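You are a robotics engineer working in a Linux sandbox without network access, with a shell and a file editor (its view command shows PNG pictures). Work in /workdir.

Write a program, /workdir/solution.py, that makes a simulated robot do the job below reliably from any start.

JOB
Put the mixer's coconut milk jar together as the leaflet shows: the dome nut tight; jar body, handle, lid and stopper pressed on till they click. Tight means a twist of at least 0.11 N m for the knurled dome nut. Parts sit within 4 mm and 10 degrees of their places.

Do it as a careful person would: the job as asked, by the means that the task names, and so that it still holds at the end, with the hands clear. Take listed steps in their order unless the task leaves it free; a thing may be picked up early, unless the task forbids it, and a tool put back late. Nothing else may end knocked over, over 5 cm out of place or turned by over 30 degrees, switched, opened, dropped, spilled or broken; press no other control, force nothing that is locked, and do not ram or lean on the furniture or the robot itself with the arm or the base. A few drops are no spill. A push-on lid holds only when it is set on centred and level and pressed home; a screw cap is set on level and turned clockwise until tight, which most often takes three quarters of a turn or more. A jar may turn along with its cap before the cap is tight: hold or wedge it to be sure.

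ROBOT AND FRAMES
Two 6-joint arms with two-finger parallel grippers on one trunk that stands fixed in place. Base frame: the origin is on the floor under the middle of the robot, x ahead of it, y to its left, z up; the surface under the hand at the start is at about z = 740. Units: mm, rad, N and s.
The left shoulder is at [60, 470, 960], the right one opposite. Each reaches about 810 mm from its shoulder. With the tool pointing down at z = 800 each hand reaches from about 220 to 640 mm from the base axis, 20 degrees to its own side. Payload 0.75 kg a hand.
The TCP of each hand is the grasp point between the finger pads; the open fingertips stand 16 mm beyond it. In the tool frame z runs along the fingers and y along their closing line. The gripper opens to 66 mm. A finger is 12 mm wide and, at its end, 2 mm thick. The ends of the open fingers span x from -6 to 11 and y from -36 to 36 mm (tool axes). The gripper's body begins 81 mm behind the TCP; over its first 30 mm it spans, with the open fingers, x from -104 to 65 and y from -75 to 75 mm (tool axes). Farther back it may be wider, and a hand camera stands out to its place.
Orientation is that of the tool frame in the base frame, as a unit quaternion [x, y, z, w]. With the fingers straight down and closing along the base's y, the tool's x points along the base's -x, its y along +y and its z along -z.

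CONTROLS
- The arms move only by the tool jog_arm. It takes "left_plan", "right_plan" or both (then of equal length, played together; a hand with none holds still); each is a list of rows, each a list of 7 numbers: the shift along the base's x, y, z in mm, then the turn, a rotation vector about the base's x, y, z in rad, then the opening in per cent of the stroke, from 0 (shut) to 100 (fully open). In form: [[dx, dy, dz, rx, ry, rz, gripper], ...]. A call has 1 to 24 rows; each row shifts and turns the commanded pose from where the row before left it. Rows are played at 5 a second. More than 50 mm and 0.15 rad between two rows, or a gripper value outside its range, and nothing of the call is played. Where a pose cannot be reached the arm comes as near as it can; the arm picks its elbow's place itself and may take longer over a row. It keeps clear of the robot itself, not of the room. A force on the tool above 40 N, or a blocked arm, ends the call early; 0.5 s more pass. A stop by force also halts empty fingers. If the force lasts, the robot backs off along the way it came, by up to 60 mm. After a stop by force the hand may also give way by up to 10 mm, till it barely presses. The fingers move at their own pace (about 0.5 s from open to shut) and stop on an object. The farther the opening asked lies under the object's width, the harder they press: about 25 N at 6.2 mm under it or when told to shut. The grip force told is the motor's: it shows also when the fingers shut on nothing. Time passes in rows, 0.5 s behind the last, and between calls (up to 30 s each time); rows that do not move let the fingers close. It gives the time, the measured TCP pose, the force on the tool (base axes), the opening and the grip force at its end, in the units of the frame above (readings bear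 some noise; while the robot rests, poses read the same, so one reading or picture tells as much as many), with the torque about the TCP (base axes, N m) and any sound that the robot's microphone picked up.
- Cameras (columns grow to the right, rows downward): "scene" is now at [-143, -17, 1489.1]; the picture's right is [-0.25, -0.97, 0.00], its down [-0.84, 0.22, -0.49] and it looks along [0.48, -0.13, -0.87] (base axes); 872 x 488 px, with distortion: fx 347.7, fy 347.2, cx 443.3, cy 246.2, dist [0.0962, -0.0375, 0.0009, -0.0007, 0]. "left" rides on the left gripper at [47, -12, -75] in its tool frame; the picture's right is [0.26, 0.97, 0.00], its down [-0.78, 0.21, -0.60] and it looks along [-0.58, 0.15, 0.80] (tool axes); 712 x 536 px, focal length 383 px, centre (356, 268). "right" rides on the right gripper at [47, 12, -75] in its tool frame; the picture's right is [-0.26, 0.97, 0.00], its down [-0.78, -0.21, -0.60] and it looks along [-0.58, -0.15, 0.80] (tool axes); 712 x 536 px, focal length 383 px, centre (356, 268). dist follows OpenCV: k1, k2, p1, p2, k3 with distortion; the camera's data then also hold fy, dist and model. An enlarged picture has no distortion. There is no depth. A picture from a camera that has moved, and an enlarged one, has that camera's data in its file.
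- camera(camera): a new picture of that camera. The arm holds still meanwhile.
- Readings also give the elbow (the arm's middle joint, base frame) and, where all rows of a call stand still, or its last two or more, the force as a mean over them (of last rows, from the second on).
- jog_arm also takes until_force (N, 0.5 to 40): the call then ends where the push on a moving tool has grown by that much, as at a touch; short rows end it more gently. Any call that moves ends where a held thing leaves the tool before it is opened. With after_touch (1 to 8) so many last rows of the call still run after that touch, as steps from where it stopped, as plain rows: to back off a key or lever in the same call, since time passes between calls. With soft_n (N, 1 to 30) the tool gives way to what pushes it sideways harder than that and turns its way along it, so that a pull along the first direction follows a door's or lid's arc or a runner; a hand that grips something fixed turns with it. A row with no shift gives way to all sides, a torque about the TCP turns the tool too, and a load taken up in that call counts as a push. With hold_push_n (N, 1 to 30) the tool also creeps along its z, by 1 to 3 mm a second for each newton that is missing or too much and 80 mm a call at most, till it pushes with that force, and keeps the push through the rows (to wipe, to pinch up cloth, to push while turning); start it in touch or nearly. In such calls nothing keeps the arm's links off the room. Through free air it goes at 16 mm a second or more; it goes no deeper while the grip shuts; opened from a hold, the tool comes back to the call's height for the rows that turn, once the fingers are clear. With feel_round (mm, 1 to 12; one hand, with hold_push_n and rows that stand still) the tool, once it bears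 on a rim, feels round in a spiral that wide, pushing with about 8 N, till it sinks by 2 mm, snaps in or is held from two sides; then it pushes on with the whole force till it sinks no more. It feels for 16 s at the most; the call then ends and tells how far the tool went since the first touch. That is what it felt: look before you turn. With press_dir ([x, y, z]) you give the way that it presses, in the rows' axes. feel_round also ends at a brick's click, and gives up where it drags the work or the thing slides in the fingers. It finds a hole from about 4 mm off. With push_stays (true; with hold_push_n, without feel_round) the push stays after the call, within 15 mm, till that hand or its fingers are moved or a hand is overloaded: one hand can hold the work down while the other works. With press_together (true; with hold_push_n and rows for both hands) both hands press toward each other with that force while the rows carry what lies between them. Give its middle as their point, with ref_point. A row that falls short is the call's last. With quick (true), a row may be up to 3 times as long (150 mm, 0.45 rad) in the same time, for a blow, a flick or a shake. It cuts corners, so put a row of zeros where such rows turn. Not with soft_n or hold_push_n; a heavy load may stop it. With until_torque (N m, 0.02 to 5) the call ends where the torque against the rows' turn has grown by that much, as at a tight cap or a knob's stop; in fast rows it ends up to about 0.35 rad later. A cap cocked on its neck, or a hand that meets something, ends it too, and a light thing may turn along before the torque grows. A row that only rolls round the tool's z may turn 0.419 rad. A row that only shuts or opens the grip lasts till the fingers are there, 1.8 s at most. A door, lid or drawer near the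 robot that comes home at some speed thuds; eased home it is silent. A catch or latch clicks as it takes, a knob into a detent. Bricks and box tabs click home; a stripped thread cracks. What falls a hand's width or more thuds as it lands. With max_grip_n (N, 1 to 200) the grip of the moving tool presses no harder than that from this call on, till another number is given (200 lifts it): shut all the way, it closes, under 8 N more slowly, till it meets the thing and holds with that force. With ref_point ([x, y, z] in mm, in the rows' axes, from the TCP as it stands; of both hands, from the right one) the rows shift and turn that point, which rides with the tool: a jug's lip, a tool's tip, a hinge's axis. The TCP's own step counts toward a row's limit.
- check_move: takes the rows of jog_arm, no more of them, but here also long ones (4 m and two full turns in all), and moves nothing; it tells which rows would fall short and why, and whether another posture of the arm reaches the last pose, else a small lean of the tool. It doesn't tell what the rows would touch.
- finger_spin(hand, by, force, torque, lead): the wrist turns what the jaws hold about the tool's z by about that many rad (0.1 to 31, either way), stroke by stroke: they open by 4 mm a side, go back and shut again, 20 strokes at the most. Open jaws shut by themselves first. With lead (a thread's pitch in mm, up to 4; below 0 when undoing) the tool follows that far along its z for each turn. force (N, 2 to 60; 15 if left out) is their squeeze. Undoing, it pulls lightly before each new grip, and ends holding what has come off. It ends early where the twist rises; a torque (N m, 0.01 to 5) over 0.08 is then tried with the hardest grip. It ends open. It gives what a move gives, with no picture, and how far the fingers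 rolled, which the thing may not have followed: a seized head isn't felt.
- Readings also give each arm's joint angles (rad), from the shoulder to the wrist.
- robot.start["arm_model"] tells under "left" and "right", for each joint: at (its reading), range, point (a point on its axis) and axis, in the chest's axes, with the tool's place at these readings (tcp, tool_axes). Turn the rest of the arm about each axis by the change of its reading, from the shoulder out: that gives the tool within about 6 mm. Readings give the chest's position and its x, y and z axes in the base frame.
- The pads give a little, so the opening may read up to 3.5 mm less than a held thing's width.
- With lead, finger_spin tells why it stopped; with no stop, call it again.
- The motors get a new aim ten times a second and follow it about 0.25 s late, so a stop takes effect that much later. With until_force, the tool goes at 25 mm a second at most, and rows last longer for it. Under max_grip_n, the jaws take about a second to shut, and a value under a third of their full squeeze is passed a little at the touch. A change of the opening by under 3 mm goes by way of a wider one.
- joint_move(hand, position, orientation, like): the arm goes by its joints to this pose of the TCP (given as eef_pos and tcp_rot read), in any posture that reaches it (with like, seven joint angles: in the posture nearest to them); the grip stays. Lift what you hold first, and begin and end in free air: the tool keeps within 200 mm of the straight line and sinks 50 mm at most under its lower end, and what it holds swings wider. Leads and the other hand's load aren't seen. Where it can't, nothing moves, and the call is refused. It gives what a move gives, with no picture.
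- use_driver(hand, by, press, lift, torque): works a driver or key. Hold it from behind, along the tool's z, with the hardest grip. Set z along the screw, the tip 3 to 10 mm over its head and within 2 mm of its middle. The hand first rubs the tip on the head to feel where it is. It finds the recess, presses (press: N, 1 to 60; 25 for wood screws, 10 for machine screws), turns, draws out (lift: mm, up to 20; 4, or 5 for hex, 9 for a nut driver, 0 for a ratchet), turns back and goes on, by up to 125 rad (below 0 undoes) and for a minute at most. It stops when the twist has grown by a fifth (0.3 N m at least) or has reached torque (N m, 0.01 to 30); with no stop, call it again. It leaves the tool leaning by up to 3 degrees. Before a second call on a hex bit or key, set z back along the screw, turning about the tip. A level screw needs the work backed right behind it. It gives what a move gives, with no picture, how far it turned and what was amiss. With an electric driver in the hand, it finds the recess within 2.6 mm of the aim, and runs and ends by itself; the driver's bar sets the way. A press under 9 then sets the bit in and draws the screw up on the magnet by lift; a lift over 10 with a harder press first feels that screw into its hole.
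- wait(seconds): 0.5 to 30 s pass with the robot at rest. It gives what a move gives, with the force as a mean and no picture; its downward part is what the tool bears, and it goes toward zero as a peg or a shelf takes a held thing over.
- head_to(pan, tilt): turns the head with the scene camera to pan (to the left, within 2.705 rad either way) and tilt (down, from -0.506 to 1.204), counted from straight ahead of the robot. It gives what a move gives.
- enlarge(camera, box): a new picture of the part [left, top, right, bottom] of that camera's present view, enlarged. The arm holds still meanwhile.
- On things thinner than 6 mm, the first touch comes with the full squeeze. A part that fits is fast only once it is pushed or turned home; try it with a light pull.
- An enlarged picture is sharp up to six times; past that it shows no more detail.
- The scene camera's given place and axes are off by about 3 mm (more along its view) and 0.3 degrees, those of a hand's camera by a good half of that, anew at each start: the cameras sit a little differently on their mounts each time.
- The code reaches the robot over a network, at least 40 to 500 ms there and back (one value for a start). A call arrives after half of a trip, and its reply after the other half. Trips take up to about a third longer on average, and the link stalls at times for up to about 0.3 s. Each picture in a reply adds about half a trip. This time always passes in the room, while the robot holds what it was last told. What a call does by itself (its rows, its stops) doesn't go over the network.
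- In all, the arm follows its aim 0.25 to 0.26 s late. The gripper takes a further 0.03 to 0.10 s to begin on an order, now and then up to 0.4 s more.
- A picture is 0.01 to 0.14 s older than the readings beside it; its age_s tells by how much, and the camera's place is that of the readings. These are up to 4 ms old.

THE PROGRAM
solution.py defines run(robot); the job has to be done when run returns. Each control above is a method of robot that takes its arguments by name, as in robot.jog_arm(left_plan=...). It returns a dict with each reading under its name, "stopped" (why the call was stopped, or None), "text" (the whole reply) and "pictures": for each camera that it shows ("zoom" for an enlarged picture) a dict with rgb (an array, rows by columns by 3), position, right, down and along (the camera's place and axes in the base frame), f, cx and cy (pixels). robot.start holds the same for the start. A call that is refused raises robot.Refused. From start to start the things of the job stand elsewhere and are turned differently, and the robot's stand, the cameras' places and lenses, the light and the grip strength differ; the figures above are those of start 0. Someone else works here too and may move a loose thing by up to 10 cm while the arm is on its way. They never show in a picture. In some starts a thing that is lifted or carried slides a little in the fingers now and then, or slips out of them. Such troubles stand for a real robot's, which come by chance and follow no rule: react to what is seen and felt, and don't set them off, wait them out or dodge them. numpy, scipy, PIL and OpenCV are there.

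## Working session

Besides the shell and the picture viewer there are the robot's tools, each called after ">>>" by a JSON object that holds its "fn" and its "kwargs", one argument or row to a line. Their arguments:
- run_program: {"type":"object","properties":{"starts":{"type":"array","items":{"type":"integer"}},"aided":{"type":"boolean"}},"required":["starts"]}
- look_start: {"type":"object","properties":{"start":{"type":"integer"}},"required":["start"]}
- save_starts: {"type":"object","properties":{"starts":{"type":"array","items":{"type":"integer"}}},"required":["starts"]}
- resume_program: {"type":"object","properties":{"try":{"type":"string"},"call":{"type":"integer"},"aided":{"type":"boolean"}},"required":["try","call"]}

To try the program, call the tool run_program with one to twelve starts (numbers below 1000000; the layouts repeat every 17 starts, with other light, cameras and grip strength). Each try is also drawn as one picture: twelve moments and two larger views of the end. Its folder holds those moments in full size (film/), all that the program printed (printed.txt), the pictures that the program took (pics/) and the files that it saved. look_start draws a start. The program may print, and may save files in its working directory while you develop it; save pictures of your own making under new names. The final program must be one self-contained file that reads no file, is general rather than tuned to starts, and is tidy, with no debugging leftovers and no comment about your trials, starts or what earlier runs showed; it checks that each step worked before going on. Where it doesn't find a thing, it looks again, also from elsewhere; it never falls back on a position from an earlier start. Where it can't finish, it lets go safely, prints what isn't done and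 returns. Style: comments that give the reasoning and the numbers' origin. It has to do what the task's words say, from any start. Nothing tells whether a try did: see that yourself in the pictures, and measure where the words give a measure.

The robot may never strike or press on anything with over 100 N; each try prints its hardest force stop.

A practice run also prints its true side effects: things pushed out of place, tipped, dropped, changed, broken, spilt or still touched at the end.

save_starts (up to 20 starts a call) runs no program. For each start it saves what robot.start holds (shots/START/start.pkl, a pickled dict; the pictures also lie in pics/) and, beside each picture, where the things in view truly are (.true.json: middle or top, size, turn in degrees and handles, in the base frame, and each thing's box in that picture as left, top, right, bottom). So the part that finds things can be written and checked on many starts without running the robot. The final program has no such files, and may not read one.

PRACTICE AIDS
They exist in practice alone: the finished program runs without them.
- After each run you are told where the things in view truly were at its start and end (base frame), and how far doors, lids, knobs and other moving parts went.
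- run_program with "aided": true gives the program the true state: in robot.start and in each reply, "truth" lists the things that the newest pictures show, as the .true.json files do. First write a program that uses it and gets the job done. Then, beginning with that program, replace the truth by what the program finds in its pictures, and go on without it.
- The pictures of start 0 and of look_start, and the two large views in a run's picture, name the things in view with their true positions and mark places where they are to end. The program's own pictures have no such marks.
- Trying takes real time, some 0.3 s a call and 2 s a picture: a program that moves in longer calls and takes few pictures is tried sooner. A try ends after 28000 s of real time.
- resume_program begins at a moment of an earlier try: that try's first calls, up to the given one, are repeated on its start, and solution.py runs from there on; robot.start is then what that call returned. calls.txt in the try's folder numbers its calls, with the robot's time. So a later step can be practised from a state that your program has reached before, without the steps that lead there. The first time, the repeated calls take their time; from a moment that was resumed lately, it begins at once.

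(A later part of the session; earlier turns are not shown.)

```bash
cd /workdir/dev; cat s80_job.py
```

```text
# ---------------------------------------------------------------------------
# The job, in the leaflet's order.
# ---------------------------------------------------------------------------
# A part counts as in its seat within so many mm; the job allows 4.
SEATED = 3.5


class Step:
    """One part to be fitted: its point tip goes to the point at on the part it sits on.

    catches are the heights over that seat where it may catch on something, each
    with the play it has there; it is let go at the height stop. It fits in so
    many ways round (0: in any). touch is where the fingertips press it home or
    turn it, and how far apart they stand to begin with. If it is within nearly
    mm of its seat, they can bring it home without a new grip.
    """

    def __init__(self, name, on, at, catches, ways=0, stop=-1.5, touch=None, nearly=SEATED, tip=(0, 0, 0)):
        self.name, self.on, self.catches, self.ways, self.stop = name, on, catches, ways, stop
        self.touch, self.nearly, self.at, self.tip = touch, nearly, np.array(at, float), np.array(tip, float)


def on_spindle(name, height, ways=0):
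    """The spindle's stud ends 78 mm over the foot's base and its square shank at 66.3 mm; a square hole takes it 3 mm lower."""
    return Step(name, "foot", (0, 0, height), [(78 - height, 1.4), ((63.3 if ways else 66.3) - height, 1.0)], ways)


STEPS = (
    on_spindle("bush", 33.5), on_spindle("four-armed beater", 42.6, 4), on_spindle("spacer", 50.8), on_spindle("two-armed beater", 59, 4),
    # The nut's thread takes 6 mm over its seat.
    Step("nut", "foot", (0, 0, 67), [(11, 1.0)], stop=3.5, touch=((0, 0, 6), 39), nearly=7),
    # No finger fits between the gasket and the foot's wall, 16 mm high: it is let go just inside the wall and sinks home.
    Step("gasket", "foot", (0, 0, 30), [(17.5, 1.2)], stop=13, nearly=25),
    Step("sleeve", "foot", (0, 0, 30.8), [(34, 3.0), (7.2, 1.4)]),
    Step("body", "foot", (0, 0, 38), [(91, 3.0), (8, 1.4)], ways=4, stop=0.5),
    Step("handle", "body", (70.4, 0, 67.8), [(17.9, 0.6)], ways=1, stop=2, touch=((7, 0, 86), 0), nearly=7, tip=(6, 0, 54.5)),
    Step("lid", "body", (0, 0, 96.3), [(8.7, 1.4)], stop=1, touch=((0, 0, 30), 31), nearly=7),
    Step("stopper", "lid", (0, 0, 19.6), [(10.4, 1.0)], stop=1, touch=((0, 0, 32), 0), nearly=7),
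)
NUT, GASKET, BODY, HANDLE, STOPPER, CLICKING = STEPS[4], STEPS[5], STEPS[7], STEPS[8], STEPS[10], STEPS[7:]
# The job asks for 0.11 N m; the rest covers the reading's noise.
TIGHT = 0.14
# Where to aim next, in units of the play, when a part catches.
PECKS = ((0, 0), (0, 0), (1, 0), (-1, 0), (0, 1), (0, -1), (1.4, 1.4), (-1.4, -1.4), (1.4, -1.4), (-1.4, 1.4))


class Job(Handler):
    def __init__(self, robot):
        super().__init__(robot)
        self.foot, self.site, self.done = self.scene["foot"], np.zeros(3), []
        # For each step that has got so far, the seat that its part was brought to, in the foot's frame.
        self.brought = {}
        # How many catches had been heard when the present step began.
        self.heard_before = 0
        # How many strokes the nut has been given.
        self.strokes = 0

    def seat(self, step, yaw=None):
        """A part's pose when fitted, turned by yaw from the part it sits on; by default as near as may be to its present turn."""
        base = self.scene[step.on].world()
        if yaw is None:
            yaw = yaw_of(self.scene[step.name].world()) - yaw_of(base)
            yaw -= wrap(yaw, 2 * np.pi / step.ways) if step.ways else 0
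        R = rot(EZ * (yaw_of(base) + yaw))
        return pose(apply(base, step.at) - R @ step.tip, R)

    def goals(self, step):
        """The poses in which a hand may let go of a part."""
        ways = step.ways or 24
        return [shifted(self.seat(step, 2 * np.pi * k / ways), EZ * (step.stop + 1.5)) for k in range(ways)]

    def offset(self, step):
        """Where a part's tip is, from its seat."""
        return apply(self.scene[step.name].world(), step.tip) - apply(self.scene[step.on].world(), step.at)

    def site_foot(self):
        """The nut needs an upright hand over the foot, and the other hand has to reach it, too. Move it if it stands ill."""
        scene, foot = self.scene, self.foot
        if foot.pose is None:
            self.inspect(foot)
        group, here = scene.group(foot), foot.world()
        unsteady = self.holding() or here[2, 2] < np.cos(2 * DEG) or here[0, 3] < scene.edge + 55
        # The foot wanders by up to 30 mm as the nut is turned.
        if norm(here[:3, 3] - self.site) < 40 and not unsteady:
            return
        sites, spare = free_sites(scene, 66, 60, group)
        sites = np.vstack([sites, here[:3, 3]])
        spare = np.r_[spare, np.linalg.norm(Room(scene, group).points[:, :2] - here[:2, 3], axis=1).min() - 66]
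        right, left = (np.linalg.norm((sites - shoulder(side))[:, :2], axis=1) for side in (1, -1))
        # An upright hand works well up to 540 mm from its shoulder, and a leaning one up to 680 mm.
        costs = left + 2 * np.maximum(left - 680, 0) + 5 * np.maximum(right - 540, 0) + 2 * np.maximum(25 - spare, 0)
        # Handle and stopper are taken when the jar stands tall: its radius and half a hand's width come to 140 mm.
        for name, room, weight in (("leaflet", 150, 5), ("handle", 140, 2), ("stopper", 120, 1)):
            if scene[name].pose is not None:
                costs += weight * np.maximum(room - cKDTree(scene[name].cloud()[:, :2]).query(sites[:, :2])[0], 0)
        costs[-1] += 1000 * unsteady - 45
        if costs.argmin() < len(sites) - 1:
            site = sites[costs.argmin()]
            self.set_down(self.fetch(foot, lambda: [pose(site, R) for R in turns(EZ, np.arange(24) * 15 * DEG)], fitting=False))
        self.inspect(foot)
        self.site = foot.pose[:3, 3]

    def body_turn_costs(self):
        """The body may sit four ways round: what each would cost when the handle is to go on."""
        body, handle = self.scene["body"], self.scene["handle"]
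        saved, costs = (body.pose, body.rides_with), []
        for seat in self.goals(BODY):
            body.pose, body.rides_with = seat, None
            # Behind the body's wall the socket is hidden from the head.
            costs.append(12 * max(seat[:2, 0] @ unit((seat[:3, 3] - HEAD)[:2]) - 0.3, 0))
            if handle.pose is not None:
                costs[-1] += min(Planner(self.scene, self.arms, handle).plan(self.goals(HANDLE))[1], 60)
        body.pose, body.rides_with = saved
        return np.array(costs) - min(costs)

    def watch(self, arm, step):
        """Look at the held part and where it is to go; tells its height over its seat."""
        shares = self.check_hold(arm)
        if step in (BODY, HANDLE) and self.scene.find_turn(self.scene["body"], self.pictures[::2], self.hands(), 15):
            shares = self.check_hold(arm)
        self.expect(shares, self.scene[step.on])
        return self.offset(step)[2]

    def insert(self, arm, step):
        """Lower the held part past each place where it may catch. If it does, lift it and aim again."""
        part = self.scene[step.name]

        def tool_at(height, aside=(0, 0)):
            # A beater that catches may also be turned amiss.
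            turn = 8 * DEG * (aside[0] + aside[1]) * ("beater" in step.name)
            return self.tool_for(arm, moved(self.seat(step), np.array([*aside, height, 0, 0, turn])))

        height = self.watch(arm, step)
        for catch, play in step.catches:
            for number, peck in enumerate(PECKS):
                if number or height > catch + 9:
                    arm.line(tool_at(catch + 6), pace=12)
                    height = self.watch(arm, step)
                for _ in range(2):
                    tip, goal = apply(inv(arm.tool) @ part.world(), step.tip), tool_at(height, play * np.array(peck))
                    if norm((apply(goal, tip) - apply(arm.tool, tip))[:2]) < 0.5 * play:
                        break
                    self.aim(arm, goal, tip, 0.4 * play)
                    height = self.watch(arm, step)
                arm.line(tool_at(max(catch - 7, step.stop), play * np.array(peck)), pace=3, free=False)
                height = self.watch(arm, step)
                if height < catch - 2.5:
                    break
            else:
                raise Setback("the %s catches on its way down" % step.name)
        if height > step.stop + 1.5:
            arm.line(tool_at(step.stop), pace=5, free=False)

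    def press_home(self, arm, heard):
        """Bear down harder and harder till more than so many catches have been heard to take, or to give. They take at 4 to 15 N."""
        # The body's rim and the handle lie outside the base they stand on, and a push straight
        # down would tip them. It leans towards the jar's axis by 1 in 5; at 1 in 4 the jar slides.
        inward = (self.foot.world()[:3, 3] - apply(arm.tool, PAD)) * [1, 1, 0]
        way, force = inward / max(5 * norm(inward), 250) - EZ, 0
        while force < 24 and len(self.link.catches) == heard:
            force += 4
            arm.press(way, force - 4, force)
        arm.press(way, force, 1)

    def hover(self, part, spot, opening):
        """Bring a hand's fingertips level over a spot on a part; gives the arm, and its pose for each height over that."""
        arm, q = upright_over(self.scene, self.arms, apply(part.world(), spot) + EZ * 25, opening)
        arm.opening, R = opening, forward(arm.side, q)[:3, :3]

        def above(height):
            return pose(apply(part.world(), spot) + EZ * height - R @ PAD, R)

        self.travel(arm, raised(arm.side, q, 30))
        self.expect(self.look(arm, close=part, head=True), part)
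        arm.line(above(18 if part.name == "nut" else 12))
        self.expect(self.look(arm), part)
        self.aim(arm, above(18 if part.name == "nut" else 12), PAD, 1.0)
        return arm, above

    def tuck_in(self):
        """A gasket that hangs on the foot's wall is pushed off it by a fingertip, 3 mm over the wall's top; gives that arm."""
        cloud = apply(inv(self.foot.world()), self.scene["gasket"].cloud())
        radii = np.linalg.norm(cloud[:, :2], axis=1)
        worst = np.argmax(radii + cloud[:, 2])
        out = unit(cloud[worst] * [1, 1, 0])
        arm, above = self.hover(self.foot, out * (radii[worst] + 10) + EZ * 49, 0)
        arm.line(above(0), pace=6)
        arm.line(shifted(above(0), self.foot.world()[:3, :3] @ out * (34 - radii[worst])), pace=3, free=False)
        self.back_off(arm)
        return arm

    def push_home(self, step):
        """Press a part home with the fingertips alone, since a grip can pry it loose again; gives the arm that did it."""
        arm, above = self.hover(self.scene[step.name], *step.touch)
        heard = len(self.link.catches)
        arm.line(above(0), pace=4, free=False)
        self.press_home(arm, heard)
        self.back_off(arm)
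        return arm

    def tighten(self, arm):
        """Run the nut down, nearly a turn with each grip, till the twist has risen."""
        foot, (spot, opening), idle = self.foot, NUT.touch, []
        pad = np.array([0.5, 0, PAD[2]])
        for _ in range(12):
            if arm.hold is None:
                # With open fingers the twist that is read is the wrist's own friction.
                idle.append(arm.roll(-2.9 * arm.side, -2.7 * arm.side))
                self.expect(self.look(arm, seek=foot), foot)
                R = turn_between(arm.tool[:3, 2], -EZ) @ arm.tool[:3, :3]
                self.aim(arm, pose(apply(foot.world(), NUT.at + spot) - R @ pad, R), pad, 1.0)
                arm.grip(0)
            else:
                self.attach(NUT, 5)
                arm.hold, self.scene["nut"].spread = None, spread((0.3, 0.3, 1), 0.5)
            # The first 4 strokes cannot reach the seat. After them, bearing down keeps the foot from turning along too soon.
            self.strokes += 1
            before = apply(arm.tool, pad)
            twist = arm.roll(2.8 * arm.side, force=3 if self.strokes <= 4 else np.clip(2 * self.strokes - 4, 10, 18))
            foot.pose = shifted(foot.pose, (apply(arm.tool, pad) - before) * [1, 1, 0])
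            arm.follow([arm.q], free=False)
            arm.grip(opening)
            if self.strokes > 4 and idle and twist - np.median(idle) > TIGHT:
                self.back_off(arm)
                # Once the nut is tight, the foot turns along.
                self.look(arm, close=foot, seek=foot, head=True)
                self.scene.find_turn(foot, self.pictures, self.hands())
                return
            # Fingers that have slid down the nut would sweep the beater round on their way back.
            sunk = apply(foot.world(), NUT.at + spot)[2] - apply(arm.tool, pad)[2]
            if sunk > 2:
                arm.line(shifted(arm.tool, EZ * (sunk + 3)), pace=5, free=False)
        raise Setback("the nut does not come tight")

    def attach(self, step, height=0.0):
        """Take a part to be so high over the seat that it was brought to."""
        part = self.scene[step.name]
        part.pose, part.rides_with, part.spread = shifted(self.brought[step], EZ * height), self.foot, spread(0.7, 1)

    def misfit(self, arm, step):
        """Look for a part in its seat, and where it may have caught over it. Tells how many mm it is off; inf if it is not on the jar."""
        part = self.scene[step.name]
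        before = None if part.pose is None else part.world()
        self.attach(step)
        part.spread = spread((1.5, 1.5, 4), 4)
        share = self.look(arm, close=part, head=True).get(part, (0, 0))[0]
        if share < part.least_share + 0.2:
            starts = [shifted(self.brought[step], EZ * height) @ pose(R=rot(EZ * turn * DEG))
                      for height in [5] + [catch for catch, _ in step.catches] for turn in ((0, -20, 20) if step.ways == 4 else (0,))]
            if self.reconsider(part, starts, self.pictures[::2]):
                share = self.look(arm, close=part, head=True).get(part, (0, 0))[0]
        if share < 0.7 * part.least_share:
            part.pose, part.rides_with = before, None
            return np.inf
        part.spread = spread(0.7, 1)
        # The tilt is counted so that 7 degrees weigh as much as 3.5 mm.
        return max(norm(self.offset(step)), 0.5 * angle_between(part.world()[:3, 2], EZ) / DEG)

    def clicked(self, step):
        catches = self.link.catches
        return step in CLICKING and (sum(catches) > 0 if step is BODY else 1 in catches[self.heard_before:])

    def put_on(self, step, seen):
        """Fetch a part and lower it into its seat; gives the arm that did it."""
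        part = self.scene[step.name]
        if seen:
            part.ride_with(None)
        costs = self.body_turn_costs() if step is BODY else 0.0
        arm = self.fetch(part, lambda: self.goals(step), costs, seen=seen).arm
        self.brought[step] = inv(self.foot.world()) @ self.seat(step)
        self.insert(arm, step)
        self.brought[step] = inv(self.foot.world()) @ self.seat(step)
        if step is BODY and not self.clicked(step):
            self.press_home(arm, len(self.link.catches))
        if step is NUT:
            self.strokes = 0
        else:
            self.let_go(arm)
        return arm

    def fit_part(self, step):
        # An earlier try may have left the part on the jar.
        left_on, misfit = step in self.brought and not self.holding(), np.inf
        if left_on or self.foot.pose is None:
            arm = self.inspect(self.foot)
            misfit = self.misfit(arm, step) if left_on else np.inf
        # What has clicked must stay, and so must the nut on its thread: to take it again would lift the whole jar.
        if self.clicked(step) and left_on:
            self.attach(step)
        elif misfit > step.nearly or step is BODY:
            arm = self.put_on(step, np.isfinite(misfit))
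        elif step is NUT:
            arm, _ = self.hover(self.scene["nut"], *step.touch)
        elif step is GASKET and misfit > SEATED:
            arm = self.tuck_in()
        if step is NUT:
            self.tighten(arm)
        elif step.touch:
            if not self.clicked(step) and self.misfit(arm, step) > step.nearly:
                raise Setback("the %s is not in its seat" % step.name)
            self.attach(step, 0 if self.clicked(step) else 2)
            # A catch lower down that has come loose is pressed home again along with this one.
            for _ in range(3):
                if sum(self.link.catches) <= CLICKING.index(step):
                    arm = self.push_home(step)
        if self.misfit(arm, step) > SEATED:
            if not self.clicked(step):
                raise Setback("the %s is not in its seat" % step.name)
            self.attach(step)
        if step in CLICKING and not self.clicked(step):
            raise Setback("the %s does not click home" % step.name)

    def recover(self):
        """A part that has clicked home is not to be lifted again."""
        for arm, step in ((arm, step) for arm in self.arms for step in self.brought):
            if arm.hold is not None and arm.hold.part.name == step.name and self.clicked(step):
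                self.let_go(arm)
        super().recover()

    def attempt(self, action, *arguments):
        """Carry out an action; after a setback, see anew what lies where and try again, up to eight times."""
        for number in range(9):
            try:
                if number:
                    self.recover()
                # A grip that has failed twice is given up for a fresh look and a new one.
                if number in (2, 4, 6):
                    self.empty_hands()
                return action(*arguments)
            except (Setback, np.linalg.LinAlgError) as setback:
                print(setback)
        raise Setback("too many setbacks")

    def work(self):
        self.attempt(self.survey)
        for step in STEPS:
            # Till the gasket is in, the foot can be taken by its wall.
            if len(self.done) <= 5:
                self.attempt(self.site_foot)
            self.heard_before = len(self.link.catches)
            self.attempt(self.fit_part, step)
            self.done.append(step)
        # A push on the stopper reaches every catch but the handle's.
        for step in (STOPPER, HANDLE):
            if sum(self.link.catches) < len(CLICKING):
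                self.attempt(self.push_home, step)

    def withdraw(self):
        """Set down whatever a hand still holds, and take both hands away."""
        self.empty_hands()
        for arm in self.arms:
            self.park(arm)


def run(robot):
    job = Job(robot)
    for stage in (job.work, lambda: job.attempt(job.withdraw)):
        try:
            stage()
        except Setback as setback:
            print("Giving up:", setback)
    missing = [step.name for step in STEPS if step not in job.done]
    if missing:
        print("Not done: these parts are not fitted:", ", ".join(missing))
    elif sum(job.link.catches) < len(CLICKING):
        print("Not done: a catch has come loose and does not take again.")
    else:
        print("The jar is put together.")
```

```bash
cd /workdir/dev; cat s70_work.py
```

```text
# ---------------------------------------------------------------------------
# Handling: look, take, carry, set down.
# ---------------------------------------------------------------------------
# The stretch of table on which the things may lie, and the head's pan and tilt that show it.
WORK_AREA = np.array([(x, y, z) for x in (200, 730) for y in (-700, 460) for z in (TABLE_Z, TABLE_Z + 120)])
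HEAD_PAN, HEAD_TILT = -0.13, 0.85


def swivel(camera, picture, shift):
    """Turn a camera so that what it should see moves by shift pixels."""
    camera.pose = camera.pose @ pose(R=rot(np.array([shift[1], -shift[0], 0]) / picture.f))


def place(things, poses):
    for thing, T in zip(things, poses):
        thing.pose = T


def ball(centre, radius):
    return centre + radius * np.vstack([np.eye(3), -np.eye(3)])


class Handler:
    def __init__(self, robot):
        self.link, self.scene = Link(robot), Scene()
        self.arms, self.sought = self.link.arms, set()
        self.link.turn_head(HEAD_PAN, HEAD_TILT)

    # ----- looking

    def holding(self):
        return any(arm.hold for arm in self.arms)

    def hands(self):
        return [thing for arm in self.arms for thing in arm.solids()]

    def align_head(self, picture):
        """The hands' pictures have the last word on where things are: fit the head's own place to them."""
        head, hiding = self.link.head, self.scene.known() + self.hands()
        fixed = [part for part in self.scene.known() if isinstance(part.carriers()[-1], Part) and part.name != "leaflet"]
        if fixed:
            swivel(head, picture, best_shift(picture, fixed, hiding, 0.012 * picture.f)[0])
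            fit([picture], fixed, hiding, {head: (head.pose, spread(4, 0.1))}, (8, 5, 3))

    def survey(self):
        """With both hands out of the way, find out from the head what lies where."""
        for arm in self.arms:
            self.park(arm)
        picture = self.link.mosaic(WORK_AREA, (3, 2))
        self.align_head(picture)
        self.scene.survey(picture)

    def look(self, arm, close=None, seek=None, head=False):
        """Fit the hand's pose and all things in view to its camera's picture; tells how well each agrees.

        close is a part to enlarge as well (with head, also from there); seek one that may be 14 mm off.
        """
        scene, camera = self.scene, arm.camera
        pictures = [self.link.picture(arm)]
        if close is not None:
            pictures.append(self.link.close_up(arm, close.centre() + 1.25 * (close.cloud() - close.centre())))
        wide, prior = pictures[0], arm.camera_prior()
        things, hiding = scene.known(), scene.known() + self.hands()
        variances = np.diag(prior[1])
        doubt = 2.2 * wide.f * np.sqrt(variances[3:].max() + variances[:3].max() / 200 ** 2)
        if doubt > 14:
            swivel(camera, wide, best_shift(wide, [t for t in things if camera not in t.carriers()], hiding, min(doubt, 60))[0])
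        counts = np.bincount(Edges(wide, things, hiding).owner, minlength=len(things))
        if head:
            pictures.append(self.link.close_up(None, ball(close.centre(), close.radius + 30)))
            self.align_head(pictures[-1])
            counts += np.bincount(Edges(pictures[-1], things, hiding).owner, minlength=len(things))
        things = [thing for thing, count in zip(things, counts) if count > 3 or thing is seek]
        priors = {c: (c.pose, c.spread) for thing in things for c in thing.carriers() if isinstance(c, Part)}
        priors[camera] = prior
        shares, spreads = fit([wide], things, hiding, priors, (30, 20, 12, 7, 4, 3) if doubt > 14 else (14, 8, 4, 3))
        if seek is not None:
            middle = seek.centre()
            shift, _ = best_shift(wide, scene.group(seek), hiding, 14 * wide.f / norm(middle - camera.pose[:3, 3]))
            found = shifted(seek.world(), wide.point_at(wide.pixel_of(middle) + shift, middle[2]) - middle)
            self.reconsider(seek, [seek.pose @ inv(seek.world()) @ found], pictures, 0.03)
            priors[seek] = (seek.pose, seek.spread)
        starts = [camera.pose]
        if head:
            priors[self.link.head] = (self.link.head.pose, spread(2, 0.05))
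            starts += self.sight_hand(arm, pictures[-1], spreads[camera] + 0.2 * prior[1]) if arm.hold else []
        if seek is not None or close is not None:
            before, results = [thing.pose for thing in priors], []
            for start in starts:
                place(priors, before)
                camera.pose = start
                shares, spreads = fit(pictures, things, hiding, priors, (16, 10, 6, 4, 3) if head else (8, 5, 3))
                results.append((overall(shares), shares, spreads, [thing.pose for thing in priors]))
            _, shares, spreads, poses = max(results, key=lambda result: result[0])
            place(priors, poses)
        arm.learn(prior, spreads[camera])
        self.pictures = pictures
        return shares

    def sight_hand(self, arm, picture, covariance):
        """A large part in hand hides much from the hand's camera. Lists that camera's pose as the head has it, if that is far off."""
        things, hiding = arm.fingers + [arm.hold.part], self.scene.known() + self.hands()
        pad, head = apply(arm.tool, PAD), picture.camera.pose
        scale = picture.f / norm(pad - head[:3, 3])
        (_, near_merit), (shift, merit) = (best_shift(picture, things, hiding, reach * scale) for reach in (2, 18))
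        H = head[:3, :2].T @ lever(pad - arm.camera.pose[:3, 3])[:3]
        step = covariance @ H.T @ np.linalg.solve(H @ covariance @ H.T, shift / scale)
        return [moved(arm.camera.pose, step)] if merit > 1.2 * near_merit else []

    def reconsider(self, part, starts, pictures, lead=0.12):
        """Fit a part from its pose and from some others; tells whether one of those agreed better by lead, and was taken."""
        results = []
        for part.pose in [part.pose] + starts:
            shares, _ = fit(pictures, self.scene.group(part), self.scene.known() + self.hands(),
                            {part: (part.pose, part.spread)}, (14, 8, 4, 3))
            results.append((overall(shares) + lead * (not results), part.pose))
        part.pose = max(results, key=lambda result: result[0])[1]
        return part.pose is not results[0][1]

    @staticmethod
    def expect(shares, part):
        """Raise a setback if enough of a part should show, and does not."""
        share, count = shares.get(part, (1, 0))
        if count > 12 and share < 0.7 * part.least_share:
            raise Setback("the %s is not where it was" % part.name)

    def colours(self, picture, wide, without):
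        colours = Colours(picture, wide)
        for thing in self.scene.known() + self.hands():
            if without not in thing.carriers():
                colours.explain(thing)
        return colours

    def view(self, target, distance, without=()):
        """Bring an empty hand's camera to bear on a point; gives that arm."""
        arm, q = viewpoint(self.scene, [arm for arm in self.arms if arm.hold is None], target, distance, without)
        arm.opening = STROKE
        self.travel(arm, q)
        self.look(arm)
        return arm

    def inspect(self, part):
        """From the head alone it is hard to tell how a part lies: judge that anew, from close by as well. Gives the arm that looked."""
        if part.pose is None:
            self.hunt(part)
        spot = part.centre()
        arm = self.view(spot, 165 + part.radius, self.scene.group(part))
        around = ball(spot, 1.2 * part.radius + 18)
        wide, near, far = self.link.picture(arm), self.link.close_up(arm, around), self.link.close_up(None, around)
        self.align_head(far)
        self.scene.search(part, self.colours(near, wide, part), far, self.hands())
        if part.pose is None:
            part.refuted.append(spot)
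            raise Setback("the %s is not where it was" % part.name)
        part.refuted = []
        return arm

    def hunt(self, part):
        """The head cannot see a part: look for it with the hands' cameras, all over the table."""
        for y, x in ((y, x) for y in (-120, 80, -320, 260, -520) for x in (540, 340)):
            try:
                wide = self.link.picture(self.view(np.array([x, y, TABLE_Z]), 330))
            except Setback:
                continue
            self.scene.search(part, self.colours(wide, None, part), hands=self.hands())
            if part.pose is not None:
                return
        part.refuted = []
        raise Setback("the %s is nowhere to be seen" % part.name)

    # ----- moving

    def park(self, arm):
        """Take a hand out of the other's way and out of the head camera's view."""
        goal = inverse(arm.side, pose([340, -490 * arm.side - 30, 1060], TOOL_DOWN))
        if np.abs(arm.q - goal)[:3].max() > 0.1:
            arm.follow(plan_route(self.scene, arm, goal))

    def travel(self, arm, goal):
        for other in self.arms:
            if other is not arm:
                self.park(other)
        arm.follow(plan_route(self.scene, arm, goal))

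    @staticmethod
    def aim(arm, goal, point, tolerance):
        """Bring a point of the tool frame to within tolerance mm of its place, seen from above."""
        for _ in range(4):
            here = apply(arm.tool, point)
            miss, turn = apply(goal, point) - here, rotvec(inv(arm.tool) @ goal)
            if norm(miss[:2]) > 3.5 or abs(miss[2]) > 2.5 or norm(turn[:2]) > 2.5 * DEG:
                arm.line(goal)
            elif norm(miss[:2]) > tolerance or abs(turn[2]) > 1.5 * DEG:
                arm.nudge(here, miss, turn[2])
            else:
                break

    def take(self, move):
        """Take a part from where it lies, or from the other hand."""
        arm, part = move.arm, move.part
        giver = next((other for other in self.arms if other.hold), None)

        def above(height):
            return backed(part.world() @ move.grip, height + part.clinging)

        arm.opening = move.opening
        if giver:
            self.check_hold(giver)
            # Each hand's pose has an error of its own.
            part.spread = spread(5, 4)
            arm.follow(plan_route(self.scene, arm, arm.joints_for(above(85))))
        else:
            part.pose = move.start
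            self.travel(arm, facing(arm.side, raised(arm.side, arm.joints_for(above(40)), 70), part.centre()))
        self.expect(self.look(arm, close=part, seek=part), part)
        arm.line(above(30))
        self.expect(self.look(arm), part)
        self.aim(arm, above(30), PAD, 1.5)
        arm.line(above(0), pace=12)
        self.expect(self.look(arm), part)
        self.aim(arm, above(0), PAD, 0.8)
        # Fingertips that bear on the ground can be neither steered nor shut.
        if arm.force[2] > BEARING:
            short = 1 + max(-apply(inv(above(0)), arm.tool[:3, 3])[2], 0)
            arm.line(above(short), free=False)
            self.aim(arm, above(short), PAD, 0.8)
        arm.grip(0)
        # The pads give, and the body's flaring wall reads wider than it is.
        if not max(move.width - 4, 0.7) < arm.width < move.width + 5:
            arm.grip(move.opening)
            self.back_off(arm)
            raise Setback("the fingers missed the " + part.name)
        taken_from, pad, pegged = part.world(), apply(inv(arm.mount), PAD), self.scene.is_pegged(part)
        part.ride_with(arm.camera)
        # It may slide a little in the pads, and swivel about them.
        from_pad, gripped = lever(part.pose[:3, 3] - pad), part.pose
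        part.spread, arm.hold = from_pad @ spread(1.5, 2.5) @ from_pad.T, move
        if giver:
            giver.hold = None
            giver.grip(giver.width + 18)
            giver.line(backed(giver.tool, 70), pace=15)
        else:
            arm.line(shifted(arm.tool, EZ * move.lift), pace=15)
        if pegged and arm.force[2] < LIFTING:
            part.clinging += 1.0
            self.put_back(arm, taken_from, "the board comes up with the %s")
        self.check_hold(arm)
        # A part that has lost a third of its bite would not stay in the fingers on the way.
        if not giver and arm.mount[2, :3] @ (apply(part.pose @ inv(gripped), pad) - pad) > 5.5:
            self.put_back(arm, taken_from, "the %s slid in the fingers")

    def put_back(self, arm, taken_from, why):
        name = arm.hold.part.name
        arm.line(self.tool_for(arm, taken_from), pace=6, free=False)
        self.let_go(arm)
        raise Setback(why % name)

    def check_hold(self, arm):
        """Measure how a part sits in the fingers; if it has slid, try its likely new places."""
        part = arm.hold.part
        # The hand's own camera sees too little of these to tell their tilt, and they hide from it what is below.
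        before, head = part.pose, part.name in ("sleeve", "body", "handle", "lid")
        shares = self.look(arm, close=part, head=head)
        share, fitted = shares.get(part, (0, 0))[0], part.pose
        if share < part.least_share + 0.2:
            pad = inv(arm.mount) @ pose(PAD)
            slides = [pose((x, 0, z), rot(EY * turn * DEG)) for x in (-5, 0, 5) for z in (-5, 0, 5) for turn in (-12, 0, 12)]
            slides += [pose(R=rot(heading(way) * 6 * DEG)) for way in np.arange(6) * 60 * DEG]
            if self.reconsider(part, [pad @ slide @ inv(pad) @ before for slide in slides], self.pictures[::2], 0.07):
                # The whole view shows few of a small part's edges, so a new close-up has to bear that out.
                again = self.look(arm, close=part, head=head)
                shares, part.pose = (again, part.pose) if again.get(part, (0, 0))[0] > share + 0.07 else (shares, fitted)
        self.expect(shares, part)
        return shares

    @staticmethod
    def tool_for(arm, goal):
        """The tool pose that puts the held part at the goal pose."""
        return goal @ inv(arm.hold.part.world()) @ arm.tool

    def let_go(self, arm):
        """Ease off any push, open the fingers a little and draw them back."""
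        move = arm.hold
        arm.follow([arm.q], free=False)
        move.part.ride_with(None)
        arm.hold = None
        arm.grip(move.release)
        self.back_off(arm)

    @staticmethod
    def back_off(arm):
        # Where a joint's limit bars the way back along the fingers, straight up has to do.
        with suppress(Setback):
            arm.line(backed(arm.tool, 30), pace=15)
        arm.follow(arm.swing(arm.q, raised(arm.side, arm.q, 40)))

    def carry(self, move):
        move.arm.hold = move
        self.travel(move.arm, move.arm.joints_for(self.tool_for(move.arm, shifted(move.goal, EZ * move.drop))))

    def empty_hands(self):
        for arm in self.arms:
            if arm.hold is not None:
                self.carry(Planner(self.scene, self.arms, arm.hold.part).way_down())
                self.set_down(arm.hold)

    def set_down(self, move):
        arm, part = move.arm, move.part
        self.check_hold(arm)
        arm.line(self.tool_for(arm, shifted(move.goal, -EZ * 1.5)), pace=6, free=False)
        self.let_go(arm)
        self.scene.settle(part, arm.camera.pose[:3, 3])

    def rake(self, part):
        """Draw a part away from what leaves the fingers no room round it. They grip it better than the table does."""
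        arm, tool, way = plan_rake(self.scene, self.arms, part)
        arm.opening, before = 0, part.centre()
        self.travel(arm, arm.joints_for(backed(tool, 50)))
        self.expect(self.look(arm, close=part, seek=part), part)
        arm.line(backed(shifted(tool, part.centre() - before), 10))
        self.look(arm)
        tool = shifted(tool, part.centre() - before)
        self.aim(arm, backed(tool, 10), PAD, 1.0)
        arm.line(tool, pace=4, free=False)
        arm.follow([arm.joints_for(shifted(tool, way * share)) for share in np.linspace(0, 1, 16)], free=False, push=-EZ * 4)
        self.back_off(arm)
        part.pose = shifted(part.pose, way)
        self.survey()

    def fetch(self, part, goals, goal_costs=0.0, fitting=True, seen=False):
        """Get a part in hand and over one of the goals, setting it down for a new grip where need be; gives the last Move."""
        for _ in range(7):
            # From afar an empty peg can pass for its part, so only the first try trusts the peg.
            if not (seen or self.holding() or self.scene.is_pegged(part) and part not in self.sought):
                self.inspect(part)
            self.sought.add(part)
            moves = Planner(self.scene, self.arms, part).plan(goals(), goal_costs, fitting)[0]
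            if not moves and (seen or self.holding()):
                raise Setback("no hand has a way to bring the %s to its place" % part.name)
            if not moves:
                self.rake(part)
            seen = False
            for move in moves:
                if move.arm.hold is None:
                    self.take(move)
                self.carry(move)
                if move.final:
                    return move
                if not move.in_air:
                    self.set_down(move)
                    break
        raise Setback("the %s will not lie so that a hand can take it" % part.name)

    def recover(self):
        """After a setback: get the hands clear, then see anew what lies where."""
        for arm in self.arms:
            if arm.hold is not None and arm.width < max(arm.hold.width - 6, 0.7):
                arm.hold.part.pose = arm.hold.part.rides_with = arm.hold = None
            if arm.hold is not None:
                part = arm.hold.part
                rise = Room(self.scene, self.scene.group(part)).rise_to_clear(part.cloud()) + 15
                if rise > 5:
                    arm.line(shifted(arm.tool, EZ * rise), pace=10)
            elif min(Room(self.scene).clearance(arm.tool, hand_shape(arm.width))) < 18:
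                if arm.opening < arm.width - 1:
                    arm.grip(min(arm.width + 12, STROKE))
                self.back_off(arm)
        self.survey()
```

```bash
cd /workdir; cat dev/sec.sh; W=170 dev/sec.sh runs/055_start89 sleeve stopper | head -230
```

```text
#!/bin/bash
# sec.sh RUN from to  [grep filter]
awk "/===== $2/{p=1} /===== $3/{p=0} p" /workdir/runs/$1/log.txt | sed 's/TRUE//; s/  */ /g; s/\[ /[/g' | cut -c1-${W:-200}awk: fatal: cannot open file `/workdir/runs/runs/055_start89/log.txt' for reading: No such file or directory
```

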